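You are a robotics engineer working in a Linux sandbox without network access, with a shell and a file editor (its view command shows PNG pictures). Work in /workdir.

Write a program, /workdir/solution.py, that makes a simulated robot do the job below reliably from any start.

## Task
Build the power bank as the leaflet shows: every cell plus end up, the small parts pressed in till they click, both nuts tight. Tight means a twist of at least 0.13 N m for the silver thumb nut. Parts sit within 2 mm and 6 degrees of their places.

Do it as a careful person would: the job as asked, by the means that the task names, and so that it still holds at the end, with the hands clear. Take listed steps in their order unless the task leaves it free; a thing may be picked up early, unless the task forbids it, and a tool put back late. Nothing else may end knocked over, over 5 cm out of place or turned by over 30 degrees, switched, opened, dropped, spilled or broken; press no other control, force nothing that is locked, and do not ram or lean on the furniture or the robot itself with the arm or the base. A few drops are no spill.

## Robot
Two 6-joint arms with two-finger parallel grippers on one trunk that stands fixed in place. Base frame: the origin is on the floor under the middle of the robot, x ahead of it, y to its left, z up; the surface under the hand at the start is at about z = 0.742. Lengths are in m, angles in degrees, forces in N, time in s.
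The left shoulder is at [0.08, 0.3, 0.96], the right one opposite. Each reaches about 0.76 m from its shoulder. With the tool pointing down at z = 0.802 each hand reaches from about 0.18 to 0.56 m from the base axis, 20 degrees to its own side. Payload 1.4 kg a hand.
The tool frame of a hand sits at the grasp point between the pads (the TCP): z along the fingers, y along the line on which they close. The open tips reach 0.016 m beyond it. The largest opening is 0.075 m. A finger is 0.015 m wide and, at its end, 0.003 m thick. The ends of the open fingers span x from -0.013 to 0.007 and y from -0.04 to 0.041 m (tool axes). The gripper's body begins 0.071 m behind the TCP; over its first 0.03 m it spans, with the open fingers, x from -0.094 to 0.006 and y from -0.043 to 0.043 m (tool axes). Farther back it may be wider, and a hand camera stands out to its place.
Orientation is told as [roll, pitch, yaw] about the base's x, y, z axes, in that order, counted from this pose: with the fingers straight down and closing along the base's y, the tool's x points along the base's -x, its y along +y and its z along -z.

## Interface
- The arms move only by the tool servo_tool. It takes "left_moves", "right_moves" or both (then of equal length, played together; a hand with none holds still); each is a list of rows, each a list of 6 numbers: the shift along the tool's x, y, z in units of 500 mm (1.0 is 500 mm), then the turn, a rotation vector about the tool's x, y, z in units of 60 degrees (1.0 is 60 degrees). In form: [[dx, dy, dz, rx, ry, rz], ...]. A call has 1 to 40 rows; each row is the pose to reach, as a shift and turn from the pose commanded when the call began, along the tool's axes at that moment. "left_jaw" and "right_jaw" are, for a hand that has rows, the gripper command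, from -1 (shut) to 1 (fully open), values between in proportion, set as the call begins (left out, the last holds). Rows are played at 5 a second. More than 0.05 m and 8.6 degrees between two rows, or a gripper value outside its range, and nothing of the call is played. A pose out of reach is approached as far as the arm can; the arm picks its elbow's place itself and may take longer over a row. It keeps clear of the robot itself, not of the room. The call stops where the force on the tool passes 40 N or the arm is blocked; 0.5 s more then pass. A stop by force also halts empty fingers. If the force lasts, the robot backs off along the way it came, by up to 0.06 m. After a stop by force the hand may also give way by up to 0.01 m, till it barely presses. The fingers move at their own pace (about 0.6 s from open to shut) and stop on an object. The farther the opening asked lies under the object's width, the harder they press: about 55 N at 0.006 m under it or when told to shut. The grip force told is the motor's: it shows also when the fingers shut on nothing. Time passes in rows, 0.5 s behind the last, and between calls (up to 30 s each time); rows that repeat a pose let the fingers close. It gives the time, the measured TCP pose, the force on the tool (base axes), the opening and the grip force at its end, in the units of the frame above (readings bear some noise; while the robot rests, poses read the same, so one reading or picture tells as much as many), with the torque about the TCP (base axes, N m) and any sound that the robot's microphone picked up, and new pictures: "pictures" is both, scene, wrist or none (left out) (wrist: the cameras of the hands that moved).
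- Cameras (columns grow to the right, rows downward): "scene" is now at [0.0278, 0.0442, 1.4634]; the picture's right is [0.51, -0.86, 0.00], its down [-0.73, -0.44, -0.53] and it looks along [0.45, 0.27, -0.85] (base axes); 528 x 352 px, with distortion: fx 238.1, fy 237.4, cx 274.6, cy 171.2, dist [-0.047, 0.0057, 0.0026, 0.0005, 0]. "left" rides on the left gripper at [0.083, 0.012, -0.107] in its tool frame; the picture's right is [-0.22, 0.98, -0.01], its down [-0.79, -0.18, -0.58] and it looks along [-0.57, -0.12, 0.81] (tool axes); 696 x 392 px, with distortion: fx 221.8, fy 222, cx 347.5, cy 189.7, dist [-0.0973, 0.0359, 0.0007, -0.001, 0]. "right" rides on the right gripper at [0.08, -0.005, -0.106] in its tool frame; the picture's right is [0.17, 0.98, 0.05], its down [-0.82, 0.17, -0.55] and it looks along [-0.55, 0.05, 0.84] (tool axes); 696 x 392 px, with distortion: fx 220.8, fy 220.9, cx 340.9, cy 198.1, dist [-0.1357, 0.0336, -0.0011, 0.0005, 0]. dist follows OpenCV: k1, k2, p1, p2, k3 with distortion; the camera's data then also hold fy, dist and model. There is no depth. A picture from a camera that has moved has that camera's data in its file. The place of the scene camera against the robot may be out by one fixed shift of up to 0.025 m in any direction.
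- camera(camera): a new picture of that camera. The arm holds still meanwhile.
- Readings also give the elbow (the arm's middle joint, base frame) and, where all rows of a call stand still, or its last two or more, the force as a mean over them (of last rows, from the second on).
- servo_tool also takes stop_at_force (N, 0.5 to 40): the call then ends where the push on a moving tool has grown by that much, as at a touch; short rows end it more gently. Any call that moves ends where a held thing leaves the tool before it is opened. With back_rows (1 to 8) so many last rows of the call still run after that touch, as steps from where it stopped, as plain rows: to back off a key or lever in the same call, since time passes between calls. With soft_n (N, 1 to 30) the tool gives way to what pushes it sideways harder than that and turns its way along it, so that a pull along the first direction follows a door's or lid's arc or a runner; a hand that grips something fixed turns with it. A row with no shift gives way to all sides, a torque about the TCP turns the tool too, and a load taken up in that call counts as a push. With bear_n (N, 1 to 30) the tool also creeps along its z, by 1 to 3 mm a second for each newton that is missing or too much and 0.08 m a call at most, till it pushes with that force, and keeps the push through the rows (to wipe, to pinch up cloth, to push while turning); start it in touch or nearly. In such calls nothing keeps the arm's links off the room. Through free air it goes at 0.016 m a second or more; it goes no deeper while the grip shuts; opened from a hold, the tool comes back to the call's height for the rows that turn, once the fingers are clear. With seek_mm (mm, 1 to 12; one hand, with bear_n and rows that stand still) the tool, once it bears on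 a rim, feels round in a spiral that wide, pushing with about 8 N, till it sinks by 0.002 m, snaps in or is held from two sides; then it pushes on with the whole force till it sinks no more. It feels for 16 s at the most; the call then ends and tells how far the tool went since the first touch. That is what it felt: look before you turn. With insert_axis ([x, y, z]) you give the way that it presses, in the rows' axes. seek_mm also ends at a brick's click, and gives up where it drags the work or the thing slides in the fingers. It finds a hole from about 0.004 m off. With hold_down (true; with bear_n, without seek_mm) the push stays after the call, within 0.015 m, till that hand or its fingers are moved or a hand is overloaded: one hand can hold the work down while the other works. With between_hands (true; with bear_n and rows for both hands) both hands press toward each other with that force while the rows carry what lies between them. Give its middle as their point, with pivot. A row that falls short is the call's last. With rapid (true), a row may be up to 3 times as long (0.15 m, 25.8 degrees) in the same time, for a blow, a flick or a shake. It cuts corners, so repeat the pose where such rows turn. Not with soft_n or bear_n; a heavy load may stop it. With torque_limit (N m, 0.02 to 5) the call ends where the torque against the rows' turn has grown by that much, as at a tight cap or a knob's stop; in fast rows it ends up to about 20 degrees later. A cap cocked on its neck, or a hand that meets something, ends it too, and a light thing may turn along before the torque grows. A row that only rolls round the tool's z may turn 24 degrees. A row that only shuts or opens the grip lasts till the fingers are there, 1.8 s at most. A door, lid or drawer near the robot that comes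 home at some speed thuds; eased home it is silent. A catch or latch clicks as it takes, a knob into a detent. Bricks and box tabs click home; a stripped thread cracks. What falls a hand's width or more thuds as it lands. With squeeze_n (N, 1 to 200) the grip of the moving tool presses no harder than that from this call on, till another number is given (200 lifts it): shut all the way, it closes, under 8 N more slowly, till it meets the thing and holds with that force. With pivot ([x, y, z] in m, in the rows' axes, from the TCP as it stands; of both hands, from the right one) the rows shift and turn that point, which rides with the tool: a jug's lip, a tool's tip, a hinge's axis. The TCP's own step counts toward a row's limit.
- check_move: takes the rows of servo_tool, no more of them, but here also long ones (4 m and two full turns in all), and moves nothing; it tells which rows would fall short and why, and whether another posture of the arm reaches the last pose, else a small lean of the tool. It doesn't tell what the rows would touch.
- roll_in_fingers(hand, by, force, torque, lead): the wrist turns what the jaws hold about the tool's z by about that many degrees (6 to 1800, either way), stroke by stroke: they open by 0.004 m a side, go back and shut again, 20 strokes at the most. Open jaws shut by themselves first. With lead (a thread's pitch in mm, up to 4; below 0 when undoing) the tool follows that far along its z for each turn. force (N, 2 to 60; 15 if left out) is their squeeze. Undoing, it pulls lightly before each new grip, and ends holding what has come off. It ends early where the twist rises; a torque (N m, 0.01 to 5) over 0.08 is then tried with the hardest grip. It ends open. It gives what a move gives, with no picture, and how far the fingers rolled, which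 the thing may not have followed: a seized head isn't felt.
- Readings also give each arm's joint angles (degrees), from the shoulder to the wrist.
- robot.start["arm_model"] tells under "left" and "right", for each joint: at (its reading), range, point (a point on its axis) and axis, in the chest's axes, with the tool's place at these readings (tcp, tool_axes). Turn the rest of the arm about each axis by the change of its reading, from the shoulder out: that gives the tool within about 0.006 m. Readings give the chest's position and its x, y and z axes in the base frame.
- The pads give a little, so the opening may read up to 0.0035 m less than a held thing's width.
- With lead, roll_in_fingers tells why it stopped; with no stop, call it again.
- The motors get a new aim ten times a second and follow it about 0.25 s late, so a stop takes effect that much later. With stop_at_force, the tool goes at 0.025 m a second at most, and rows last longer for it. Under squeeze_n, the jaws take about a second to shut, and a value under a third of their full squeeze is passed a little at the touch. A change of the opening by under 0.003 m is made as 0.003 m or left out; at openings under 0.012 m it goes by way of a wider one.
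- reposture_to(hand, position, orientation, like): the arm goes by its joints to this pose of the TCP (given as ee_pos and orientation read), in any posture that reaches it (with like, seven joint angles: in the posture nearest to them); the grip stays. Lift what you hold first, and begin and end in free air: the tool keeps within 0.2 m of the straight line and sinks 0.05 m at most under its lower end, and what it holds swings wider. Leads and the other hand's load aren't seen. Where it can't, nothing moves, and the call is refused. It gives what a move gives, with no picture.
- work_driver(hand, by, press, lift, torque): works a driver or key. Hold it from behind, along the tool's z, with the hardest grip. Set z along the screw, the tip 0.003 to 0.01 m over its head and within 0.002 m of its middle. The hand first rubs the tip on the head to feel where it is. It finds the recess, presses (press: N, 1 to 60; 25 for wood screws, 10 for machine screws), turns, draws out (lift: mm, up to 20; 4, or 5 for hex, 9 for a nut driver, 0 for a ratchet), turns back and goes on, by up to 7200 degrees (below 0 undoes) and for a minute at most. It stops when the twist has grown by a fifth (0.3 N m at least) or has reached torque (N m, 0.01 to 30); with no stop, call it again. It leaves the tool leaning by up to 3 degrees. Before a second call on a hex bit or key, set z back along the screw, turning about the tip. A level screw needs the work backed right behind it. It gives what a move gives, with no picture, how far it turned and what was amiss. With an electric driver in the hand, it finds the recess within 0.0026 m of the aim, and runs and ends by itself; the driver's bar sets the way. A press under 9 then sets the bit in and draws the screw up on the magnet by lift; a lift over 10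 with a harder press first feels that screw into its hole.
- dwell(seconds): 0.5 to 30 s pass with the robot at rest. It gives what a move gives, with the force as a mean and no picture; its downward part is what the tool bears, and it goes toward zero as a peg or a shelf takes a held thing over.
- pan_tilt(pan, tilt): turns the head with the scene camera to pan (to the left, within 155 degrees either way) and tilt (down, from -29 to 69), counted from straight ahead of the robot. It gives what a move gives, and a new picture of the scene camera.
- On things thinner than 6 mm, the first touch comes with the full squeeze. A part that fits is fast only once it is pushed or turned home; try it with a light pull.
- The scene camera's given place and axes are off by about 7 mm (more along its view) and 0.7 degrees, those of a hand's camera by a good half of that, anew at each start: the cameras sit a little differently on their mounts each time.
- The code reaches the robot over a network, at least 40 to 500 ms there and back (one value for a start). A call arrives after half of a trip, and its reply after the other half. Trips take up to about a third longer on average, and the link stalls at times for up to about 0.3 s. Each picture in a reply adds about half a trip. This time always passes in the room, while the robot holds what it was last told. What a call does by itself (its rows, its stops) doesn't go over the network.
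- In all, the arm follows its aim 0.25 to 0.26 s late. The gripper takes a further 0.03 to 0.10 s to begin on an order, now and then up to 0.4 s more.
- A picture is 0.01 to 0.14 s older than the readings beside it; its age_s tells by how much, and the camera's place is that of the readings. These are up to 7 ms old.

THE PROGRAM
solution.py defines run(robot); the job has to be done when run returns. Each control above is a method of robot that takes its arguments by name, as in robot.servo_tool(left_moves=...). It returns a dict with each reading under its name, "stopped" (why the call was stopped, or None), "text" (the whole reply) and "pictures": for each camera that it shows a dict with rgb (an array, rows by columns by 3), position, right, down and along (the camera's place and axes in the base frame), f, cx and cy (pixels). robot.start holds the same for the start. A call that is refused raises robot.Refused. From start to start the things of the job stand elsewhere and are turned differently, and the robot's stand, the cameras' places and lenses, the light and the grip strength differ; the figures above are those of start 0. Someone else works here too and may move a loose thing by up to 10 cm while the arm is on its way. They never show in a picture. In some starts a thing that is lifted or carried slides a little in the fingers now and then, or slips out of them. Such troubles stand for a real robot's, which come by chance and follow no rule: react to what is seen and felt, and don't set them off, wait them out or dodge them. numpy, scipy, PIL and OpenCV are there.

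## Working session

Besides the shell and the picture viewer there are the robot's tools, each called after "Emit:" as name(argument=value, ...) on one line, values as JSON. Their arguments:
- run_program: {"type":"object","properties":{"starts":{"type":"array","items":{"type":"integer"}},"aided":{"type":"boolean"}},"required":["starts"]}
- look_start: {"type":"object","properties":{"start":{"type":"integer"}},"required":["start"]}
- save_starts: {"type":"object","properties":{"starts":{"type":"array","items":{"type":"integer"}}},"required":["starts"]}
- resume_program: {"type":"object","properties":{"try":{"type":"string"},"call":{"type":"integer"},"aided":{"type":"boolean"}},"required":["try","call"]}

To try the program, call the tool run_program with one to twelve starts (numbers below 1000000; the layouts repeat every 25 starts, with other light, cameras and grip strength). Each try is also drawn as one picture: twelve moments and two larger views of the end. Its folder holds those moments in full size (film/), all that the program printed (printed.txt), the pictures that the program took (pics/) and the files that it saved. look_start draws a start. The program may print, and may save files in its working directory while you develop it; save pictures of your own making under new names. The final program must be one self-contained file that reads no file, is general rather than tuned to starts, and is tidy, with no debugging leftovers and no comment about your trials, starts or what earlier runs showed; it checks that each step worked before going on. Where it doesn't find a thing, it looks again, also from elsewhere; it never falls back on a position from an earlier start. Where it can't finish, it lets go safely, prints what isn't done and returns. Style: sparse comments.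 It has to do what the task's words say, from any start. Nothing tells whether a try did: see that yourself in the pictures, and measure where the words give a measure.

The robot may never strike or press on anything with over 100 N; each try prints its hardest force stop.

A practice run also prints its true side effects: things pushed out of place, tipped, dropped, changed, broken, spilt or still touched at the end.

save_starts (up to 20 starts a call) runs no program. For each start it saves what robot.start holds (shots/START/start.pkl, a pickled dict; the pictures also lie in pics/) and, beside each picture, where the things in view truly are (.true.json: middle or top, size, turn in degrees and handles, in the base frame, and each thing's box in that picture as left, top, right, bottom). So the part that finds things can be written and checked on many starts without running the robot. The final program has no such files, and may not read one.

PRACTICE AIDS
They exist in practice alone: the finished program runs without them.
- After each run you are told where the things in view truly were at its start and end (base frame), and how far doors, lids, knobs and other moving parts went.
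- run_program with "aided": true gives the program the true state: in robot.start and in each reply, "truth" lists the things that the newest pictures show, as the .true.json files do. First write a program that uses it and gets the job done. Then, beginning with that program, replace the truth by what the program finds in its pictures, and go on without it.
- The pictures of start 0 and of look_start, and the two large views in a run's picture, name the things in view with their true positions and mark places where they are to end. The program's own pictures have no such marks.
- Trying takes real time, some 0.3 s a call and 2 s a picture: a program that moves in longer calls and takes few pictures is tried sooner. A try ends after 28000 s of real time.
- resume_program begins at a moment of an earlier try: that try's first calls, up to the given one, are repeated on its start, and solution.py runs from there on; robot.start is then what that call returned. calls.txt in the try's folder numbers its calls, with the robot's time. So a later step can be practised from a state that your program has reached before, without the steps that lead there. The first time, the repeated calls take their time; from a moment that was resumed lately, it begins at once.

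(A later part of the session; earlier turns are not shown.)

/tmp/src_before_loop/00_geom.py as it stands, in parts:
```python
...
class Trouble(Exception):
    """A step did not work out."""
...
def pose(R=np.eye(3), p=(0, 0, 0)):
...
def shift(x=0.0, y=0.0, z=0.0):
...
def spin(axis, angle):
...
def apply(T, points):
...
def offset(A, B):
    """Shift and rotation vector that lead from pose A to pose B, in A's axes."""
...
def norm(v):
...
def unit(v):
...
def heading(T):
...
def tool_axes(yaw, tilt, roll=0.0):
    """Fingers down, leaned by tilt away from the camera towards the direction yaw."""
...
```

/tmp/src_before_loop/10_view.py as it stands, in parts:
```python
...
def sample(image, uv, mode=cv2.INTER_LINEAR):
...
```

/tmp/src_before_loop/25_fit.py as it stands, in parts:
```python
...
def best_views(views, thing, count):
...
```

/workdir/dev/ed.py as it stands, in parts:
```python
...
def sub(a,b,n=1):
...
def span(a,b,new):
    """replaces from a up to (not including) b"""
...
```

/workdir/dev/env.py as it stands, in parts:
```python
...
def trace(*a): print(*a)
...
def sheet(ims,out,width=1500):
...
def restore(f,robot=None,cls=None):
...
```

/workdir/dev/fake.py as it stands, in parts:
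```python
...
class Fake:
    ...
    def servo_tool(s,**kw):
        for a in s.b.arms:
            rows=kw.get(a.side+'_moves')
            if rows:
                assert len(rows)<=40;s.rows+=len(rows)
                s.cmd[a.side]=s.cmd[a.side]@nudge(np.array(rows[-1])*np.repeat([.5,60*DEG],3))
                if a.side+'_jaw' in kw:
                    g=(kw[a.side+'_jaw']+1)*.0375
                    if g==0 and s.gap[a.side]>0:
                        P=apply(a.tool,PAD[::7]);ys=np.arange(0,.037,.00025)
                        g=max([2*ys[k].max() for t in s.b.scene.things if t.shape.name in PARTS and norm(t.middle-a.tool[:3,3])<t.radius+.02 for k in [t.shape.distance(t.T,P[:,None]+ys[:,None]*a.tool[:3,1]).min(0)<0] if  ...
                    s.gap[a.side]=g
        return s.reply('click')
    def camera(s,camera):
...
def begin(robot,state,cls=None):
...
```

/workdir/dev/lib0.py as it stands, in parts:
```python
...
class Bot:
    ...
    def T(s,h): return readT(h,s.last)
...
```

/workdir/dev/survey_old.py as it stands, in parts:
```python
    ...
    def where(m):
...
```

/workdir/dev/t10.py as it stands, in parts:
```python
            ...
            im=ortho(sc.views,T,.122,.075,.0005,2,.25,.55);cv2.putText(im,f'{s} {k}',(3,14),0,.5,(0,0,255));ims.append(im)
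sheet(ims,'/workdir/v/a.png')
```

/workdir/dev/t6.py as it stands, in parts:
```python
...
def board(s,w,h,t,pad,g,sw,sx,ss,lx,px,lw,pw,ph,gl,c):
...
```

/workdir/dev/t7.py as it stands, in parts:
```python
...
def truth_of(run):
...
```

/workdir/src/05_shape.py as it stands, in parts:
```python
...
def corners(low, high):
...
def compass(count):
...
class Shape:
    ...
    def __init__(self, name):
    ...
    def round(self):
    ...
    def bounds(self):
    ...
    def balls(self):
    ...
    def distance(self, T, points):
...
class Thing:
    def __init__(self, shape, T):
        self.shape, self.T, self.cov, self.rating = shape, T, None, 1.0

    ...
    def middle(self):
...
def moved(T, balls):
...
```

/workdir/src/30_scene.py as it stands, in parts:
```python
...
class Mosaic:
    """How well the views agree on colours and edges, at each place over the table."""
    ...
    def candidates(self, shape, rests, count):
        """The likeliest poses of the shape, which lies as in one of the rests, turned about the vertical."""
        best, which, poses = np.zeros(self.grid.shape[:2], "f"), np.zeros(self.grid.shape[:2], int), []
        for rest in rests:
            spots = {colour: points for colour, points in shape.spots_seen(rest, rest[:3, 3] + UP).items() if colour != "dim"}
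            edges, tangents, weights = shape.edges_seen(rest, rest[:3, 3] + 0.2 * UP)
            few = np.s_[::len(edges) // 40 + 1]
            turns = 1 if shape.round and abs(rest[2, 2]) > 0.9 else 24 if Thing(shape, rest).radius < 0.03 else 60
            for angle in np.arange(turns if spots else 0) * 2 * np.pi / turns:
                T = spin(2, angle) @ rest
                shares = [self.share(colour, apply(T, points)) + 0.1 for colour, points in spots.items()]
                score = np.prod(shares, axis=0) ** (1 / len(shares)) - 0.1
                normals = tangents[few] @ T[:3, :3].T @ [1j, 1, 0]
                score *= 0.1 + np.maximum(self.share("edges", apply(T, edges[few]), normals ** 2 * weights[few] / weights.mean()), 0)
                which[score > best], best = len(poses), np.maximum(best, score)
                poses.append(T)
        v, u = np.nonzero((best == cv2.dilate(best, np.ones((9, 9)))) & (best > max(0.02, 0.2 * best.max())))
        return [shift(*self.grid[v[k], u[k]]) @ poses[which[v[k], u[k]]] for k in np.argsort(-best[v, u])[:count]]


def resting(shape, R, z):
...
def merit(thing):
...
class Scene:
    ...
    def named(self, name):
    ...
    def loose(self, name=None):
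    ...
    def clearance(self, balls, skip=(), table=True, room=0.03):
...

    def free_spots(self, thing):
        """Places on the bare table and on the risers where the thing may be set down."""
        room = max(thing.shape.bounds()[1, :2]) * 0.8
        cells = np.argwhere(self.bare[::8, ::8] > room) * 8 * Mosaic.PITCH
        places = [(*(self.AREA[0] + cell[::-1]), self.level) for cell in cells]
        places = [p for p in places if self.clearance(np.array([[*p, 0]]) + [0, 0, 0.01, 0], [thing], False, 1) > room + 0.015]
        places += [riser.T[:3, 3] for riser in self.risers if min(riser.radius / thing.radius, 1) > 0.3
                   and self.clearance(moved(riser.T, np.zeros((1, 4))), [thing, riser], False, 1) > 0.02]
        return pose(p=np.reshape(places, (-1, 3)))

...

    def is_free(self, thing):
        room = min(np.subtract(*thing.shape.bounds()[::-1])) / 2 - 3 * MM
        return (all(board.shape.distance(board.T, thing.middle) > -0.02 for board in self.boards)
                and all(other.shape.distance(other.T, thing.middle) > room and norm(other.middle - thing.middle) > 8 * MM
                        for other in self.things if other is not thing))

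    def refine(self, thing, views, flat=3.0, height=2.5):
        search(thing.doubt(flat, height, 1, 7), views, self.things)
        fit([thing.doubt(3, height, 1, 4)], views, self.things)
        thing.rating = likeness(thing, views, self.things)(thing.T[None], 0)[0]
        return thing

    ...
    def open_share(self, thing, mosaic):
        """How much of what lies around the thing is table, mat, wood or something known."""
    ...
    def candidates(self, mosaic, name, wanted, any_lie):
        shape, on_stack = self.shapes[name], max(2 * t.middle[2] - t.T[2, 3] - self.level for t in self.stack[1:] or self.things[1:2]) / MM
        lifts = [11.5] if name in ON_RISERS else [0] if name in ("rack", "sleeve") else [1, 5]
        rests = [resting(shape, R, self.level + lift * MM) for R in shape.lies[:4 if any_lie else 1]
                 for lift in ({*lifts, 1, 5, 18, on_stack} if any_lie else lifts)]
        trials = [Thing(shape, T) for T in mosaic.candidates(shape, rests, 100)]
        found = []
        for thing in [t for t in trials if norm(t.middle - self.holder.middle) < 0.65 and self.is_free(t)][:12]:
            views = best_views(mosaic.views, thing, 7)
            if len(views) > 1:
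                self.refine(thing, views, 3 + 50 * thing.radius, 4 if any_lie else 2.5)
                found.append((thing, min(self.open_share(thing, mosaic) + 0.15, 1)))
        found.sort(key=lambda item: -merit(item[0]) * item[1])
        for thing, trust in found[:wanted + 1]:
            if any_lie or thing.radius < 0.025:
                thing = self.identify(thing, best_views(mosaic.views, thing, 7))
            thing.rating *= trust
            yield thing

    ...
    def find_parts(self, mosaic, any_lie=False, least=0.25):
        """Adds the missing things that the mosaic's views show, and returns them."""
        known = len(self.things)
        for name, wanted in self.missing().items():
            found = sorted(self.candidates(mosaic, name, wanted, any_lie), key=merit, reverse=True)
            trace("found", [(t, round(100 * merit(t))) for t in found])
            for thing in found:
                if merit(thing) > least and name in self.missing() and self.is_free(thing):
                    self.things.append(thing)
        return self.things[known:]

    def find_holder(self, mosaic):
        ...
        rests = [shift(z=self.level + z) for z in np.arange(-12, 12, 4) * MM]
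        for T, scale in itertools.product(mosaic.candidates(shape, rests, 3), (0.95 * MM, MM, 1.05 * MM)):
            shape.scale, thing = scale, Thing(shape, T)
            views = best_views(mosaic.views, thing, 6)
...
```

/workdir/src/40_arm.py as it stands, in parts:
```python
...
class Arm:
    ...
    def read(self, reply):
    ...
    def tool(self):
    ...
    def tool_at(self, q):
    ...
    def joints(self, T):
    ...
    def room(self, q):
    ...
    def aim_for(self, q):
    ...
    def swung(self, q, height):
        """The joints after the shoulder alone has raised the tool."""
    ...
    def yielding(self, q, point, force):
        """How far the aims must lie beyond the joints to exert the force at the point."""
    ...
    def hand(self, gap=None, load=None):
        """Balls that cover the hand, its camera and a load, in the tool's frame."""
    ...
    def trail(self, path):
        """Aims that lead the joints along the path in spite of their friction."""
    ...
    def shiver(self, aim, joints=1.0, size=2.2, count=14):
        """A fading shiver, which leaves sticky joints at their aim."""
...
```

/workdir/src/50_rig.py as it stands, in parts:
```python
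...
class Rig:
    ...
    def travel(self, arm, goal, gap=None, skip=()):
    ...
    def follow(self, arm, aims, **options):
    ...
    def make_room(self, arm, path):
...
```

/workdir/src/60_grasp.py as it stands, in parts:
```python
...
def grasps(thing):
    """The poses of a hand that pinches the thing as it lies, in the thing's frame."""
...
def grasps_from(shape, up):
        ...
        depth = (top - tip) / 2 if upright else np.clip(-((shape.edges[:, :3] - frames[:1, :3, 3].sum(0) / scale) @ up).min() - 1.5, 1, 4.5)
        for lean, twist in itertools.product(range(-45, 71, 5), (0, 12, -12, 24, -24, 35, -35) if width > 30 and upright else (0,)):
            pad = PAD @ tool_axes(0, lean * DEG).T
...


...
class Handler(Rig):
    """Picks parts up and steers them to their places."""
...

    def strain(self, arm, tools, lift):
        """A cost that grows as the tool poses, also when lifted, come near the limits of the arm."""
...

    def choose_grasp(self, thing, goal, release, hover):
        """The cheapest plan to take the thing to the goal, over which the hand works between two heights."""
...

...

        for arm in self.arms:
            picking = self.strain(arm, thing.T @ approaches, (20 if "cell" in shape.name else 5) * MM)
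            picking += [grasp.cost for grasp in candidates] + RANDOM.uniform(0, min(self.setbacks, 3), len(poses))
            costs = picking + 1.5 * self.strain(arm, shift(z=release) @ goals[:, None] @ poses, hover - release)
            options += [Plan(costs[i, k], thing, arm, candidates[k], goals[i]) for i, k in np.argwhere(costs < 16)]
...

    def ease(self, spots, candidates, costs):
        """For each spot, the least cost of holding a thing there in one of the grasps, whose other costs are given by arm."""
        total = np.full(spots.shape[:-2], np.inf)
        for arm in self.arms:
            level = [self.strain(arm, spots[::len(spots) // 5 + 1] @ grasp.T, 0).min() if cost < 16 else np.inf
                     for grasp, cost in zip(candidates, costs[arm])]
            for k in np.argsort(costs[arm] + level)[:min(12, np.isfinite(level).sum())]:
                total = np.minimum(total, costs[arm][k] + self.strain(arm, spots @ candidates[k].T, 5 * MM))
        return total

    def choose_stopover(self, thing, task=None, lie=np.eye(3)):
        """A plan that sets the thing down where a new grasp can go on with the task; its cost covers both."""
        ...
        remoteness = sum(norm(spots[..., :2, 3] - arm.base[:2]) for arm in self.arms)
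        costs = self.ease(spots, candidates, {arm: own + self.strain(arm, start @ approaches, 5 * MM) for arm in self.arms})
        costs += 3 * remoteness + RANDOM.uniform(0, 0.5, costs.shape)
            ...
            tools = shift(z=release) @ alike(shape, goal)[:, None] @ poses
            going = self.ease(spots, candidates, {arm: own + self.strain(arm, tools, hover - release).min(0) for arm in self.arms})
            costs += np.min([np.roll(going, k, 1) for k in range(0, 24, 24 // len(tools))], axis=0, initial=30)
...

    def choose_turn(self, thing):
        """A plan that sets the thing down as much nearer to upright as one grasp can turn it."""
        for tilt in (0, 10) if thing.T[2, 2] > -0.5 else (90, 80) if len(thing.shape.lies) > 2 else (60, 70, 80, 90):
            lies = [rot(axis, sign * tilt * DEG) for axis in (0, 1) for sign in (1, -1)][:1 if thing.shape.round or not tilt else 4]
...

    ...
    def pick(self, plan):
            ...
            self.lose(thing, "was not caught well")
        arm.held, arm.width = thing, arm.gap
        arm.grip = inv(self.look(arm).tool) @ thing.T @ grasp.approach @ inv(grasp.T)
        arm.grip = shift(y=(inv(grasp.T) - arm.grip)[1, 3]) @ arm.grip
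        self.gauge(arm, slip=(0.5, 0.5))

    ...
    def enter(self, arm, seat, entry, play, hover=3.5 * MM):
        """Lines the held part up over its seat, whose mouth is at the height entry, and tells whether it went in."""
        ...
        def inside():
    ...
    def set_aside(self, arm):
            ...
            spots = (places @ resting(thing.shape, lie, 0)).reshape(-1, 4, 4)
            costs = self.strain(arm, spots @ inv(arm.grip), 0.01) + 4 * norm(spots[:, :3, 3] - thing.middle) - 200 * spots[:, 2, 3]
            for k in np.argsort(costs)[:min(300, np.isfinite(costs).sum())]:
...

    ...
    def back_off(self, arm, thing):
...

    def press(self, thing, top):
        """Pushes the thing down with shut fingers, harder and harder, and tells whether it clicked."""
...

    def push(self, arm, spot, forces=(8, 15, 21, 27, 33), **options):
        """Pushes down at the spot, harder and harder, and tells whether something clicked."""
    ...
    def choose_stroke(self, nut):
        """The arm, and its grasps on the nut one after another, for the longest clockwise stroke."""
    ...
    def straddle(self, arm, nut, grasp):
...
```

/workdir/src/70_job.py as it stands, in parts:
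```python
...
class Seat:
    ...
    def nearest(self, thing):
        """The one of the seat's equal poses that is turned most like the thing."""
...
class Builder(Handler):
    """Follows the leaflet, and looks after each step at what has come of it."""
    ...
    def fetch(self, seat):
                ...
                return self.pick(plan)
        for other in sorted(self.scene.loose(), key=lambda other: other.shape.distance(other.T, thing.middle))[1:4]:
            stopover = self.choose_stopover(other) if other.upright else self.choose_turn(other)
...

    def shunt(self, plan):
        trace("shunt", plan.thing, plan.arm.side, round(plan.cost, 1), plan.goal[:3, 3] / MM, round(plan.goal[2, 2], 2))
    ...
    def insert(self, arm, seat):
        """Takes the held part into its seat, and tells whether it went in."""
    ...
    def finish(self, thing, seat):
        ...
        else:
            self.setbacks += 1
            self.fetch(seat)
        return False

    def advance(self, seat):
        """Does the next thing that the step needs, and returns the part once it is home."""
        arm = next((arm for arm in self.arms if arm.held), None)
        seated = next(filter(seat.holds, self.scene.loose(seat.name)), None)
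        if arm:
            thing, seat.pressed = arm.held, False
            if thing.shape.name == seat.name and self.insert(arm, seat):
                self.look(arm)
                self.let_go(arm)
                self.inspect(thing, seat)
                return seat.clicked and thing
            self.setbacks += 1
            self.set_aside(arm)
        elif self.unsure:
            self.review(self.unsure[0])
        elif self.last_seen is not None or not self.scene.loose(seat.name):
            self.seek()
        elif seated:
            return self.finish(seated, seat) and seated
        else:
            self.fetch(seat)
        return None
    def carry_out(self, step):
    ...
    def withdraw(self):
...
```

```bash
cd /workdir && cat > dev/plan.py <<'E'
from fake import *
import env,traceback
class V0: support=99
class Dry(Builder):
    def look(s,a):
        v=a.view=V0();v.tool=a.tool;v.eye=(a.tool@a.calibration.mount)[:3,3]
        if a.held: a.held.T=a.tool@a.grip
        return v
    def confirm(s,*a): pass
    def gauge(s,a,*x,**k): s.look(a)
    def review(s,t): s.unsure.remove(t);t.T=shift(*t.middle[:2])@max((spin(2,k*DEG)@resting(t.shape,R,s.scene.level) for R in t.shape.lies for k in range(0,360,5)),key=lambda T:T[:3,2]@t.T[:3,2])
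    def inspect(s,t,seat): t.T=seat.nearest(t)
    def settle(s,a,goal,miss,tries=0): s.make_room(a,[goal]);s.follow(a,[a.aim_for(goal)]);s.look(a)
    def start_nut(s,a,seat,m): return s.enter(a,seat,m,.001)
    def twist_home(s,*a): return True
    def screw(s,nut,seat,h): nut.T=seat.at();a,G=s.choose_stroke(nut);s.straddle(a,nut,G[0]);s.back_off(a,nut);env.trace('stroke',len(G))
if __name__=='__main__':
  for s in sys.argv[1:]:
    L=[];env.trace=lambda *a:L.append(a);robot,b=begin(None,f'off/{s}',Dry);t0=time.time();sc=b.scene
    for t in sc.loose():
        if not t.upright and 'cell' not in t.shape.name: t.T=shift(*t.middle[:2])@spin(2,heading(t.T))@resting(t.shape,np.eye(3),sc.level)
    if s=='22': t=max(sc.named('nut'),key=lambda t:t.T[0,3]);t.T=shift(*t.middle[:2])@resting(t.shape,rot(0,np.pi),sc.level+.0035)
    try:
        for st in STEPS: b.carry_out(st)
        b.withdraw();r='ok'
    except Trouble as e: r=f'FAIL {st.name}: {e}'
    except Exception: r=traceback.format_exc()[-500:]
    o=[f'{str(a[1])[:3]}{a[4]:.0f}' if a[0]=='plan' else f'[{str(a[1])[:3]}>{a[3]:.0f}]' if a[0]=='shunt' else f'<{a[1]}>' for a in L if a[0]=='plan' and a[4]>7 or a[0] in('shunt','TROUBLE') or a[0]=='stroke' and a[1]<20]
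    print(s,r,round(time.time()-t0),'s',robot.n,*o[:16],flush=True)
E
python -c "
import sys;sys.path.insert(0,'dev')
from t7 import *
print([(t['centre'],t['tilt']) for t in truth_of('016_start15') if 'nut' in t['name']],[t.middle for t in restore('off/15').scene.named('nut')])"
(timeout 500 python dev/plan.py 8 3 & timeout 500 python dev/plan.py 22; wait)
```

```text
[([0.308, -0.386, 0.755], 0), ([0.555, -0.316, 0.758], 0)] [array([ 0.55, -0.32,  0.75]), array([ 0.73, -0.19,  0.77])]
8 e 117, in fetch
    return self.pick(plan)
           ~~~~~~~~~^^^^^^
  File "/workdir/src/60_grasp.py", line 197, in pick
    arm.grip = inv(self.look(arm).tool) @ thing.T @ grasp.approach @ inv(grasp.T)
                   ~~~~~~~~~^^^^^
  File "/workdir/dev/plan.py", line 7, in look
    if a.held: a.held.T=a.tool@a.grip
                        ~~~~~~^~~~~~~
ValueError: matmul: Input operand 1 does not have enough dimensions (has 0, gufunc core with signature (n?,k),(k,m?)->(n?,m?) requires 1)
 1 s 4
22 e 117, in fetch
    return self.pick(plan)
           ~~~~~~~~~^^^^^^
  File "/workdir/src/60_grasp.py", line 197, in pick
    arm.grip = inv(self.look(arm).tool) @ thing.T @ grasp.approach @ inv(grasp.T)
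                   ~~~~~~~~~^^^^^
  File "/workdir/dev/plan.py", line 7, in look
    if a.held: a.held.T=a.tool@a.grip
                        ~~~~~~^~~~~~~
ValueError: matmul: Input operand 1 does not have enough dimensions (has 0, gufunc core with signature (n?,k),(k,m?)->(n?,m?) requires 1)
 1 s 4
3 e 117, in fetch
    return self.pick(plan)
           ~~~~~~~~~^^^^^^
  File "/workdir/src/60_grasp.py", line 197, in pick
    arm.grip = inv(self.look(arm).tool) @ thing.T @ grasp.approach @ inv(grasp.T)
                   ~~~~~~~~~^^^^^
  File "/workdir/dev/plan.py", line 7, in look
    if a.held: a.held.T=a.tool@a.grip
                        ~~~~~~^~~~~~~
ValueError: matmul: Input operand 1 does not have enough dimensions (has 0, gufunc core with signature (n?,k),(k,m?)->(n?,m?) requires 1)
 1 s 4
```

```bash
cd /workdir && cat > /tmp/e.py <<'E'
import sys;sys.path.insert(0,'/workdir/dev')
from ed import *
span('        arm.held, arm.width = thing, arm.gap','        self.gauge(arm, slip','''        grip = inv(self.look(arm).tool) @ thing.T @ grasp.approach @ inv(grasp.T)
        arm.held, arm.grip, arm.width = thing, shift(y=(inv(grasp.T) - grip)[1, 3]) @ grip, arm.gap
''')
E
python /tmp/e.py; (timeout 500 python dev/plan.py 8 3 & timeout 500 python dev/plan.py 22; wait)
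```

```text
8 + rows, u:u + columns] for (u, v), z in zip(cells, points[:, 2]))
             ~~~~~~~~~~^^^^^^^^
  File "/workdir/src/30_scene.py", line 60, in layer
    layer = self.blend(z, lambda view, uv: view.shows(cue, uv), 2)[..., 0]
            ~~~~~~~~~~^^^^^^^^^^^^^^^^^^^^^^^^^^^^^^^^^^^^^^^^^^^^
  File "/workdir/src/30_scene.py", line 51, in blend
    for a in (view.project(points), norm(points - view.eye) ** -power))
              ^^^^^^^^^^^^
AttributeError: 'V0' object has no attribute 'project'
 24 s 127 <the contact plate was not caught well>
3 + rows, u:u + columns] for (u, v), z in zip(cells, points[:, 2]))
             ~~~~~~~~~~^^^^^^^^
  File "/workdir/src/30_scene.py", line 60, in layer
    layer = self.blend(z, lambda view, uv: view.shows(cue, uv), 2)[..., 0]
            ~~~~~~~~~~^^^^^^^^^^^^^^^^^^^^^^^^^^^^^^^^^^^^^^^^^^^^
  File "/workdir/src/30_scene.py", line 51, in blend
    for a in (view.project(points), norm(points - view.eye) ** -power))
              ^^^^^^^^^^^^
AttributeError: 'V0' object has no attribute 'project'
 33 s 173 pininf [pin>5] coninf [con>11] <the contact plate was not caught well>
22 FAIL charge board: the charge board does not go home 59 s 419
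```

```bash
cd /workdir && cat > /tmp/d.py <<'E'
import sys;sys.path.insert(0,'/workdir/dev')
from plan import *
def skip(b,n):
    for st in STEPS[:n]:
        t=b.scene.loose(st.name)[0];t.T=Seat(st,b.scene).at();b.scene.stack.append(t)
if __name__=='__main__':
  for s,n,k in eval(sys.argv[1]):
    robot,b=begin(None,f'off/{s}',Dry);skip(b,n);seat=Seat(STEPS[n],b.scene)
    for i in range(k):
        try: b.advance(seat)
        except Trouble as e: print(e);break
E
python /tmp/d.py "[(8,8,1),(22,9,2)]" | head -20
```

```text
plan contact plate [ 439.43 -355.43  753.47] right 6.0 5
  gap 63.5 43.6
the contact plate was not caught well
plan charge board [ 466.17 -127.58  737.28] right 2.9 35
  gap 37.5 38.2
    trim [-0.04 -0.03 -0.04 -0.03] 99
   depth [  2.56  -2.26 -12.28  -0.93  -1.    -0.01] [0 0 0]
   depth [  2.56  -2.26 -12.28  -0.93  -1.    -0.01] [0 0 0]
    trim [-0.04 -0.03 -0.04 -0.03] 99
   depth [  2.56  -2.26 -12.28  -0.93  -1.    -0.01] [0 0 0]
   depth [  2.56  -2.26 -12.28  -0.93  -1.    -0.01] [0 0 0]
    trim [-0.04 -0.03 -0.04 -0.03] 99
   depth [  2.56  -2.26 -12.28  -0.93  -1.    -0.01] [0 0 0]
   depth [  2.56  -2.26 -12.28  -0.93  -1.    -0.01] [0 0 0]
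    trim [-0.04 -0.03 -0.04 -0.03] 99
   depth [  2.56  -2.26 -12.28  -0.93  -1.    -0.01] [0 0 0]
   depth [  2.56  -2.26 -12.28  -0.93  -1.    -0.01] [0 0 0]
    trim [-0.04 -0.03 -0.04 -0.03] 99
   depth [  2.56  -2.26 -12.28  -0.93  -1.    -0.01] [0 0 0]
   depth [  2.56  -2.26 -12.28  -0.93  -1.    -0.01] [0 0 0]
```

```bash
cd /workdir && python - <<'E'
s=open('dev/plan.py').read()
s=s.replace("    def start_nut(","""    def enter(s,a,seat,m,p): s.settle(a,a.joints(seat.at(m)@inv(a.grip)),0);return True
    def sink(s,a,seat,m): s.enter(a,seat,m,0)
    def pick(s,plan): s.robot.width=plan.grasp.width;Builder.pick(s,plan)
    def start_nut(""")
open('dev/plan.py','w').write(s)
s=open('dev/fake.py').read()
s=s.replace("                    s.gap[a.side]=g\n","                    s.gap[a.side]=g and (getattr(s,'width',g) if kw[a.side+'_jaw']==-1 else g)\n")
open('dev/fake.py','w').write(s)
E
(timeout 570 python dev/plan.py 3 0 1 4 5 6 9 11 > /tmp/a & timeout 570 python dev/plan.py 22 12 16 17 19 20 23 8 > /tmp/b; wait); cat /tmp/a /tmp/b
```

```text
3 FAIL nut: the nut does not go home 261 s 674 pininf [pin>4] coninf [con>11] chainf [cha>6] laminf [lam>3] nutinf [but>5] nutinf [dom>3] nutinf [dom>3] nutinf [dom>3]
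0 FAIL port block: the port block does not go home 184 s 609 porinf [top>4] porinf [top>4] porinf [dom>3] porinf [nut>4] porinf [nut>4] porinf [top>5] porinf [top>5] porinf [top>5]
1 ok 43 s 277 con8
4 ok 53 s 265 sle8 topinf [top>7]
22 FAIL nut: the nut does not go home 239 s 598 nutinf [but>3] nutinf [dom>3] nutinf [but>3] nutinf [but>2] nutinf [but>2] nutinf [but>2] nutinf [but>2] nutinf [but>3]
12 FAIL top plate: the top plate does not go home 223 s 582 con8 topinf [but>3] topinf [nut>3] topinf [nut>4] topinf [dom>3] topinf [dom>3] topinf [dom>3] topinf [dom>3] topinf
16 ok 52 s 251
17 ok 42 s 259
```

```bash
cd /workdir && cp /tmp/d.py dev/d.py && cat > dev/stat.py <<'E'
from d import *
def why(b,t):
    best=(-9,'reach');sc=b.scene;G=grasps(t)
    for a in b.arms:
        T=t.T@np.array([g.approach for g in G]);c=b.strain(a,T,.005)
        for k in np.argsort(c)[:min(150,np.isfinite(c).sum())]:
            q=a.joints(T[k]);B=a.balls(q,a.hand(G[k].opening));r=b.clearance(a,q,a.hand(G[k].opening),[t])
            if r>best[0]:
                o=min([((x.shape.distance(x.T,B[:,:3])-B[:,3]).min(),str(x)) for x in sc.things+sc.boards+sc.risers if x is not t]+[((B[:,2]-B[:,3]).min()-sc.level,'table'),((sc.clutter.query(B[:,:3])[0]-B[:,3]-.01).min(),'clutter')])
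                best=(r,o[1],round(np.arccos(-T[k][2,2])/DEG))
    return f'{best[0]/MM:.0f} {best[1:]} r{min(norm((t.middle-a.base)[:2]) for a in b.arms)/MM:.0f}'
if __name__=='__main__':
  for s in sys.argv[1:]:
    robot,b=begin(None,f'off/{s}',Dry);sc=b.scene;o=[]
    for t in sc.loose():
        if not t.upright: t.T=shift(*t.middle[:2])@spin(2,heading(t.T))@resting(t.shape,np.eye(3),sc.level)
    for st in STEPS:
        seat=Seat(st,sc);p=min((b.choose_grasp(t,seat.at(),seat.release,seat.hover) for t in sc.loose(st.name)),key=lambda p:p.cost);t=p.thing
        if p.cost>9: o.append(f'{st.name[:4]} {p.cost:.0f}: {why(b,t)};')
        t.T=seat.at();sc.stack.append(t)
    if o: print(s,*o,flush=True)
E
mv dev/stat.py dev/st.py; (timeout 570 python dev/st.py $(seq 0 12) > /tmp/a & timeout 570 python dev/st.py $(seq 13 24) > /tmp/b; wait); cat /tmp/a /tmp/b | tr -d "'(),"
```

```text
0 port inf: -9000 reach r689;
2 top  inf: 11 table 40 r617;
3 cont inf: 10 table 30 r609; char inf: 10 table 19 r562; lamp inf: 11 riser 5 r514; nut inf: -3 table 46 r676;
4 top  inf: 11 table 5 r559;
5 cont inf: -9000 reach r704; char inf: 10 table 35 r638;
6 cont inf: -9000 reach r653; char inf: -2 top plate 39 r620; top  inf: 14 table 34 r614; nut inf: -9000 reach r734;
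8 slee inf: 30 rack 50 r645;
9 slee inf: 30 rack 49 r585; top  inf: 11 table 25 r613;
10 cont inf: -2 lamp chip 49 r617; char inf: 10 table 10 r562; top  inf: 10 table 15 r582; dome inf: -9000 reach r693;
12 top  inf: -1 table 50 r656;
15 top  inf: 10 table 40 r661; nut inf: -9000 reach r680;
18 cont 10: 10 table 24 r584;
19 port inf: -9000 reach r674;
20 cont inf: 12 table 20 r597; top  inf: -6 sleeve 45 r651;
23 cont inf: 3 table 50 r615; char inf: 11 table 15 r563; top  inf: -9000 reach r628; nut inf: -8 riser 47 r672;
24 top  inf: 11 table 15 r556;
```

```bash
cd /workdir && cat > /tmp/e.py <<'E'
import sys;sys.path.insert(0,'/workdir/dev')
from ed import *
sub('if width > 30 and upright else (0,)','if upright and shape.box[1, :2].max() > 14 else (0,)')
sub('spots[::len(spots) // 5 + 1] @ grasp.T','spots[::-(len(spots) // 5 + 1)] @ grasp.T')
sub('(90, 80) if len(thing.shape.lies) > 2 else (60, 70, 80, 90)','(90, 100) if len(thing.shape.lies) > 2 else (60, 70, 80, 90)')
span('    def press(self, thing, top):','    def push(','''    def choose_touch(self, thing, spots, force, roll=0):
        """The cost, the arm and the tool poses with which the lowest tip of the shut fingers follows the spots."""
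        grid = np.array(list(itertools.product(range(0, 360, 10), range(-20, 71, 5), range(-roll, roll + 1, 22))))
        R = tool_axes(grid[:, 0] * DEG, grid[:, 1] * DEG) @ rot(2, grid[:, 2] * DEG)
        tips = np.clip(-R[:, 2] / (5 * DEG), -1, 1) * [5.5 * MM, 2.5 * MM, 0] + FINGER[0, 0] * UP
        tools = pose(R[:, None], spots - np.swapaxes(R @ tips[..., None], 1, 2))
        costs = np.array([self.strain(arm, tools, 0.01).max(1) + 2 * norm(arm.tool[:3, 3] - spots[0]) for arm in self.arms])
        costs += (grid[:, 1] / 35) ** 2 + abs(grid[:, 2]) / 200
        for i, k in list(zip(*np.unravel_index(np.argsort(costs, None), costs.shape)))[:min(500, np.isfinite(costs).sum())]:
            arm = self.arms[i]
            if all(arm.room(q + arm.yielding(q, spot, -force * UP)) > 0 and self.clearance(arm, q, arm.hand(0), [thing]) > 1.5 * MM
                   and self.clearance(arm, arm.swung(q, -3 * MM * bool(roll)), arm.hand(0), [thing]) > 0
                   for q, spot in zip(arm.joints(tools[k]), spots)):
                return costs[i, k], arm, tools[k]
        return np.inf, None, None

    def touch_down(self, arm, T, height=7 * MM):
        self.travel(arm, arm.swung(arm.joints(T), height + 5 * MM), 0)
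        self.look(arm)
        above = arm.tool_at(arm.swung(arm.joints(T), height))
        self.settle(arm, arm.joints(above), lambda: norm((arm.tool - above)[:2, 3]) / (1.2 * MM))
        touch = arm.aim + arm.swung(arm.q, T[2, 3] - arm.tool[2, 3]) - arm.q + arm.DRAG * SHOULDER_ONLY
        self.follow(arm, np.linspace(arm.aim, touch, 6))

    def press(self, thing, top):
        """Pushes the thing down with shut fingers, and tells whether it clicked."""
        spot = apply(thing.T, top)
        _, arm, tools = self.choose_touch(thing, spot[None], 35)
        if arm is None:
            raise Trouble(f"no hand can press the {thing}")
        self.touch_down(arm, tools[0])
        clicked = self.push(arm, spot)
        self.back_off(arm, thing)
        return clicked

    def pulls(self, thing):
        """Ways to draw a small thing nearer under a fingertip: a cost, its poses and the fingertip's spots."""
        for way, length in itertools.product(compass(16), np.arange(0.02, 0.1, 0.01)):
            poses = pose(p=np.linspace(0, length, 6)[:, None] * way) @ thing.T
            ends = [min(norm((T[:3, 3] - arm.base)[:2]) for arm in self.arms) for T in poses[[0, -1]]]
            if ends[1] < min(ends[0] - 0.015, 0.66):
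                bare = sample(self.scene.bare, (poses[:, :2, 3] - self.scene.AREA[0]) / Mosaic.PITCH) > 0.7 * thing.radius
                top = (*thing.middle[:2], apply(thing.T, corners(*thing.shape.bounds()))[:, 2].max())
                yield 40 * length * (3 - 2 * bare.mean()), poses, apply(poses @ inv(thing.T), [top - 3 * MM * way])[:, 0]

    @staticmethod
    def swings(thing):
        """Ways to turn a long thing by a push at one end."""
        x, y, _ = thing.shape.bounds()[1]
        for angle, end in itertools.product(DEG * np.array([25, -25, 40, -40, 55, -55]), (1, -1)):
            poses = thing.T @ spin(2, np.linspace(-10 * DEG * np.sign(angle), angle, 6))
            spot = end * (x - 8 * MM), -end * np.sign(angle) * (y + 2 * MM), max(-2 * MM, thing.shape.bounds()[1, 2] / 2 - 0.015)
            yield 3 * abs(angle), poses[1:], apply(poses, [spot])[:, 0]

    def coax(self, thing):
        """Shifts a thing that no hand can pinch with a fingertip, and tells whether there was a way."""
        small, start, others, best = thing.radius < 0.025, thing.T, [thing, *self.scene.risers], (np.inf,)
        for cost, poses, spots in sorted(self.pulls(thing) if small else self.swings(thing), key=lambda way: way[0])[:40]:
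            rooms = [self.scene.clearance(moved(T, thing.shape.balls()), others[:1 if small else None], False) for T in (start, *poses)]
            if cost + 8 < best[0] and min(rooms) > min(rooms[0] - MM, 2 * MM):
                thing.T = poses[-1]
                cost += min(self.choose_grasp(thing, thing.T, MM, MM).cost, 30) / 2
                thing.T = start
                touching, arm, tools = self.choose_touch(thing, spots, 4, 110)
                if arm and not small and tools[0, :3, 2] @ unit(spots[1] - spots[0]) < -0.3:
                    continue
                best = min(best, (cost + touching, arm, tools, poses[-1]), key=lambda option: option[0])
        if best[0] == np.inf:
            return False
        _, arm, tools, end = best
        trace("coax", thing, arm.side, round(best[0], 1), offset(start, end) / np.repeat([MM, DEG], 3), arm.joints(tools[0]) / DEG, round(np.arccos(-tools[0, 2, 2]) / DEG))
        self.touch_down(arm, tools[0], 7 * MM if small else 14 * MM)
        way = arm.joints(np.concatenate([np.linspace(a, b, 4, endpoint=False) for a, b in zip(tools, tools[1:])] + [tools[-1:]]))
        weight = [arm.yielding(q, thing.middle, -2.5 * small * UP) for q in way]
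        self.follow(arm, [arm.aim_for(way[0]) + weight[0]] * 2 if small else arm.shiver(arm.aim_for(way[0])))
        self.follow(arm, np.add(arm.trail(way), weight))
        thing.T = end
        self.follow(arm, arm.trail([arm.swung(arm.q, z * MM) for z in (5, 12, 20)]))
        return True

''')
span('        for other in sorted(self.scene.loose(), key=lambda other: other.shape.distance','    def shunt(','''        self.setbacks += 1
        far = min(norm((thing.middle - arm.base)[:2]) for arm in self.arms) > 0.58 and self.setbacks < 3
        for remedy in (self.draw_near, self.clear_around)[::1 if far else -1]:
            if remedy(thing):
                return None
        raise Trouble(f"no hand can take the {seat.name}")

    def draw_near(self, thing):
        self.unsure.append(thing)
        return self.coax(thing)

    def clear_around(self, thing):
        """Moves a loose part that keeps the hands from the thing, and tells whether there was one."""
        things = self.scene.things
        for other in sorted(set(self.scene.loose()) - {thing}, key=lambda other: other.shape.distance(other.T, thing.middle))[:4]:
            things.remove(other)
            freed = self.choose_grasp(thing, thing.T, MM, MM).arm
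            things.append(other)
            plan = freed and (self.choose_stopover(other) if other.upright else self.choose_turn(other))
            if plan and plan.arm:
                self.shunt(plan)
                return True
        return False

''')
E
python /tmp/e.py; python - <<'E'
s=open('/workdir/dev/plan.py').read()
s=s.replace("if a[0]=='shunt' else","if a[0]=='shunt' else f'~{str(a[1])[:3]} {a[3]:.0f} {norm(a[4][:2]):.0f}mm {a[4][5]:.0f}d L{a[6]}~' if a[0]=='coax' else").replace("in('shunt','TROUBLE')","in('shunt','TROUBLE','coax')").replace("a[0]=='plan' and a[4]>7","a[0]=='plan' and 99>a[4]>7")
s=s.replace("for st in STEPS: b.carry_out(st)","""for st in STEPS:
            if 'cell' in st.name and s!='3': t=sc.loose(st.name)[0];t.T=Seat(st,sc).at();sc.stack.append(t)
            else: b.carry_out(st)""")
open('/workdir/dev/plan.py','w').write(s)
E
(timeout 570 python dev/plan.py 3 0 5 6 10 > /tmp/a & timeout 570 python dev/plan.py 22 12 19 20 23 > /tmp/b; wait); cat /tmp/a /tmp/b
```

```text
3 FAIL nut: no hand can take the nut 81 s 265 [pin>4] [con>11] [cha>6] [lam>3] <no hand can take the nut> <no hand can take the nut> <no hand can take the nut> <no hand can take the nut> <no hand can take the nut>
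0 ok 25 s 150 ~por 10 50mm 0d L50~
5 FAIL contact plate: no hand can take the contact plate 11 s 0 <no hand can take the contact plate> <no hand can take the contact plate> <no hand can take the contact plate> <no hand can take the contact plate> <no hand can take the contact plate>
6 FAIL charge board: no hand can take the charge board 29 s 31 ~con 12 0mm 55d L45~ [con>11] <no hand can take the charge board> <no hand can take the charge board> <no hand can take the charge board> <no hand can take the charge board> <no hand can take the charge board>
10 FAIL dome: no hand can take the dome 50 s 166 ~con 9 0mm 40d L40~ [con>10] [cha>6] [top>9] <no hand can take the dome> <no hand can take the dome> <no hand can take the dome> <no hand can take the dome> <no hand can take the dome>
22 FAIL nut: the right arm finds no free way 57 s 200 [nut>4] [but>3] [but>3] [but>3] [but>3] [but>3] [but>3] [but>3] [but>3] [but>3] <the right arm finds no free way>
12 ok 27 s 140 con8 [top>14]
19 FAIL port block: no hand can take the port block 28 s 40 <no hand can take the port block> <no hand can take the port block> <no hand can take the port block> <no hand can take the port block> <no hand can take the port block>
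20 FAIL top plate: no hand can take the top plate 32 s 82 [con>12] cha7 ~top 19 0mm -25d L40~ <no hand can take the top plate> <no hand can take the top plate> <no hand can take the top plate> <no hand can take the top plate> <no hand can take the top plate>
23 FAIL top plate: no hand can take the top plate 54 s 103 <no hand can take the contact plate> [con>10] [cha>9] ~top 18 0mm -25d L40~ <no hand can take the top plate> <no hand can take the top plate> <no hand can take the top plate> <no hand can take the top plate> <no hand can take the top plate>
```

```bash
cd /workdir && cat > dev/top.py <<'E'
from st import *
def draw(b,c,w=.3,px=370,arm=None):
    sc=b.scene;g=np.linspace(w/2,-w/2,px);P=np.stack(np.broadcast_arrays(c[0]+g[:,None]-.04,c[1]+g[None],0),-1);im=np.full((px,px,3),200,np.uint8)
    im[sample(sc.bare,(P[...,:2]-sc.AREA[0])/Mosaic.PITCH)>0]=255
    for t in sc.boards+sc.things+sc.risers:
        if t in sc.boards or norm(t.middle-c)<w:
            z=sc.level+.005 if t in sc.boards else t.T[2,3]+.002 if t.shape.name in ON_RISERS else t.middle[2];d=t.shape.distance(t.T,P+z*UP)
            im[d<0 if t not in sc.risers else abs(d)<.0006]=(0,0,255) if norm(t.middle-c)<.001 else (150,120,90)
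    im[sc.clutter.query(P+(sc.level+.01)*UP)[0]<.003]=(0,160,255)
    for a in b.arms:
        for r in(.62,.67,.72): im[abs(norm((P-a.base)[...,:2])-r)<.0005]=(0,160,0)
    return im
def blame(b):
    C=collections.Counter();sc=b.scene
    def cl(a,q,hand,skip=()):
        r=Rig.clearance(b,a,q,hand,skip)
        if r<.0015 and RANDOM.random()<.05:
            B=a.balls(q,hand);C[min([((x.shape.distance(x.T,B[:,:3])-B[:,3]).min(),str(x)) for x in sc.things+sc.boards+sc.risers if x not in skip]+[((B[:,2]-B[:,3]).min()-sc.level,'table'),((sc.clutter.query(B[:,:3])[0]-B[:,3]-.01).min(),'clutter')])[1][:5]]+=1
        return r
    def ct(*a): C['touch']+=1;return Handler.choose_touch(b,*a)
    b.clearance=cl;b.choose_touch=ct;return C
if __name__=='__main__':
  ims=[]
  for s,n in eval(sys.argv[1]):
    robot,b=begin(None,f'off/{s}',Dry);skip(b,n);t=max(b.scene.loose(STEPS[n].name),key=lambda t:t.T[0,3]);im=draw(b,t.middle);cv2.putText(im,f'{s} {t}',(3,14),0,.5,(0,0,0));ims.append(im)
    C=blame(b);env.trace=lambda *a:a[0]=='coax' and print(*a[:5],a[6]);print(s,t,b.coax(t),dict(C),why(b,t))
  sheet(ims,'/workdir/v/a.png')
E
rm -f v/a.png; python dev/top.py "[(3,14),(5,8),(6,9),(10,17),(19,11),(20,13),(23,13),(6,14)]"
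```

```text
3 nut False {'holde': 2, 'touch': 33, 'table': 12, 'riser': 7, 'jig': 1, 'sleev': 10, 'pink ': 2, 'port ': 1} -3 ('table', 46) r676
5 contact plate False {'touch': 10} -9000 ('reach',) r704
6 charge board False {'touch': 12, 'top p': 4, 'conta': 16, 'holde': 10, 'jig': 1, 'riser': 2, 'green': 2} -2 ('top plate', 39) r620
10 dome False {'touch': 16, 'pink ': 1, 'top p': 1} -9000 ('reach',) r693
19 port block False {'touch': 35, 'leafl': 2, 'riser': 14, 'table': 1, 'top p': 1} -13 ('leaflet', 46) r674
coax top plate left 19.6 [  0.   0.   0.  -0.   0. -25.] 40
20 top plate True {'touch': 12, 'rack': 4, 'green': 1, 'pink ': 1, 'sleev': 5, 'port ': 1} -8 ('sleeve', 45) r651
coax top plate left 19.1 [  0.   0.   0.   0.  -0. -25.] 40
23 top plate True {'touch': 12, 'holde': 3, 'sleev': 4, 'rack': 1, 'port ': 2} -13 ('green cell', 40) r628
6 nut False {} -9000 ('reach',) r734
```

View /workdir/v/a.png

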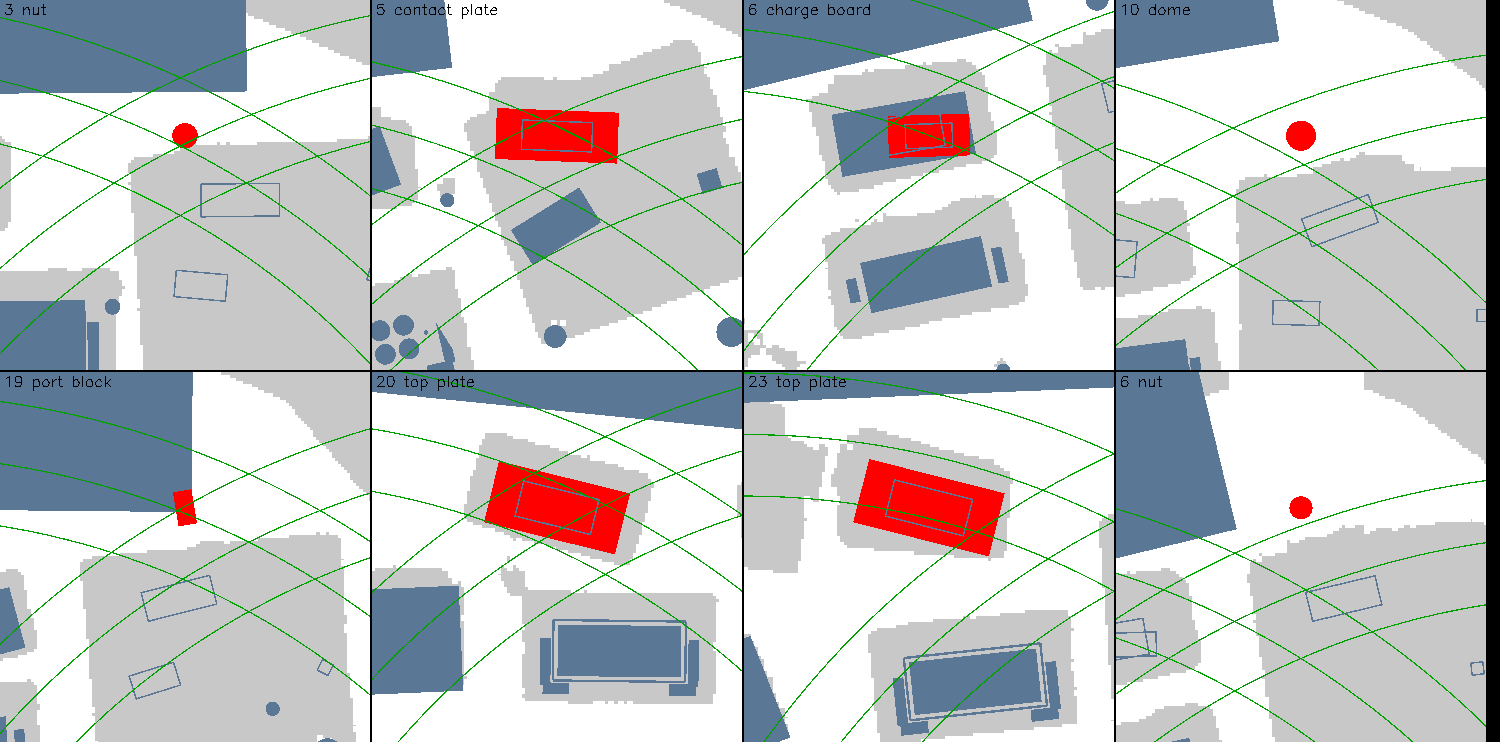

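```bash
cd /workdir && cat > /tmp/e.py <<'E'
import sys;sys.path.insert(0,'/workdir/dev')
from ed import *
span('    def strain(self, arm, tools, lift):','    def choose_grasp(','''    def strain(self, arm, tools, lift, thing, slant=0.25):
        """A cost that grows as the tool poses, also when lifted, near the arm's limits; endless where the hand has no room."""
        outer = np.r_[apply(arm.calibration.mount, corners((-0.023, -0.023, -0.03), (0.023, 0.023, 0))),
                      corners(*PALM[1]), [(-0.044, 0, -0.2), (0.02, 0, -0.12)]]
        costs = np.full(tools.shape[:-2], np.inf)
        fine = (abs(tools[..., 2, 1]) < slant) & ((tools[..., 2, :3] @ outer.T).min(-1) + tools[..., 2, 3] > self.scene.level)
        room = np.minimum(*(arm.room(arm.joints(shift(z=z) @ tools[fine])) for z in (0, lift)))
        fine[fine] = room > 0
        costs[fine] = np.where(self.scene.inside(apply(tools[fine], outer), thing).any(-1), np.inf,
                               3 * np.exp(-room[room > 0] / (7 * DEG)) + 0.6 * abs(tools[fine][:, 2, 1]) / slant ** 2)
        return costs

''')
sub('else 5) * MM)','else 5) * MM, thing)')
sub('@ poses, hover - release)','@ poses, hover - release, thing)')
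sub('def ease(self, spots, candidates, costs):','def ease(self, thing, spots, candidates, costs):')
sub('of holding a thing there','of holding the thing there')
sub('self.ease(spots','self.ease(thing, spots',2)
sub('@ grasp.T, 0).min()','@ grasp.T, 0, thing).min()')
sub('candidates[k].T, 5 * MM)','candidates[k].T, 5 * MM, thing)')
sub('start @ approaches, 5 * MM)','start @ approaches, 5 * MM, thing)')
sub('tools, hover - release)','tools, hover - release, thing)')
sub('spots @ inv(arm.grip), 0.01)','spots @ inv(arm.grip), 0.01, thing)')
sub('self.strain(arm, tools, 0.01)','self.strain(arm, tools, 0.01, thing, 1)')
sub('''    def free_spots(self, thing):''','''    def inside(self, points, skip):
        hit = np.zeros(points.shape[:-1], bool)
        for thing in {*self.things, *self.boards, *self.risers} - {skip}:
            near = norm(points - thing.middle) < thing.radius
            hit[near] |= thing.shape.distance(thing.T, points[near]) < 0
        return hit

    def free_spots(self, thing):''')
span('    def is_free(self, thing):','    def refine(','''    def is_free(self, thing):
        """Whether the thing is clear of all that is known, and neither on nor under a loose part."""
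        room = max(min(np.subtract(*thing.shape.bounds()[::-1])) / 2 - 3 * MM, MM)
        column = thing.middle + np.arange(-20, 21, 2)[:, None] * MM * UP
        return (all(board.shape.distance(board.T, thing.middle) > -0.02 for board in self.boards)
                and all(other.shape.distance(other.T, column if other in self.loose() else thing.middle).min() > room
                        and norm(other.middle - thing.middle) > 8 * MM for other in self.things if other is not thing))

''')
sub('''        return [shift(*self.grid[v[k], u[k]]) @ poses[which[v[k], u[k]]] for k in np.argsort(-best[v, u])[:count]]''',
'''        cells = sorted(zip(v, u), key=best.__getitem__, reverse=True)[:count]
        return [Thing(shape, shift(*self.grid[cell]) @ poses[which[cell]], best[cell]) for cell in cells]''')
sub('''    def __init__(self, shape, T):
        self.shape, self.T, self.cov, self.rating = shape, T, None, 1.0''','''    def __init__(self, shape, T, rating=1.0):
        self.shape, self.T, self.cov, self.rating = shape, T, None, rating''')
span('        trials = [Thing(shape, T) for T in mosaic.candidates','        found.sort(','''        trials = [t for t in mosaic.candidates(shape, rests, 100) if norm(t.middle - self.holder.middle) < 0.65 and self.is_free(t)]
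        scores, found = [thing.rating for thing in trials[:12]], []
        for thing, score in zip(trials, scores):
            trust, views = min(score / min(scores[:wanted]) + 0.2, 1), best_views(mosaic.views, thing, 7)
            if len(views) > 1 and trust > 0.7:
                self.refine(thing, views, 3 + 50 * thing.radius, 4 if any_lie else 2.5)
                found.append((thing, trust * min(self.open_share(thing, mosaic) + 0.15, 1)))
''')
sub('''        for T, scale in itertools.product(mosaic.candidates(shape, rests, 3), (0.95 * MM, MM, 1.05 * MM)):
            shape.scale, thing = scale, Thing(shape, T)''','''        for trial, scale in itertools.product(mosaic.candidates(shape, rests, 3), (0.95 * MM, MM, 1.05 * MM)):
            shape.scale, thing = scale, Thing(shape, trial.T)''')
sub('''                if merit(thing) > least and name''','''                if merit(thing) > least + 0.07 * (not thing.upright) and name''')
sub('np.arange(0.02, 0.1, 0.01)):','np.arange(0.02, 0.13, 0.01)):')
sub('min(ends[0] - 0.015, 0.66)','min(ends[0] - 0.015, 0.668)')
sub('[25, -25, 40, -40, 55, -55]','[25, -25, 45, -45, 65, -65, 85, -85]')
E
python /tmp/e.py; (python dev/mk.py 6 & python dev/mk.py 15; wait); python dev/top.py "[(3,14),(5,8),(10,17),(19,11),(20,13),(23,13),(6,14)]"
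```

```text
15 {} [(nut, 0)] 469; 6 {} [] 429; coax nut right 10.2 [-19.96  -1.07   0.72   0.     0.     0.  ] 40Traceback (most recent call last):
  File "/workdir/dev/top.py", line 26, in <module>
    C=blame(b);env.trace=lambda *a:a[0]=='coax' and print(*a[:5],a[6]);print(s,t,b.coax(t),dict(C),why(b,t))
                                                                                                   ~~~^^^^^
  File "/workdir/dev/st.py", line 5, in why
    T=t.T@np.array([g.approach for g in G]);c=b.strain(a,T,.005)
                                              ~~~~~~~~^^^^^^^^^^
TypeError: Handler.strain() missing 1 required positional argument: 'thing'
```

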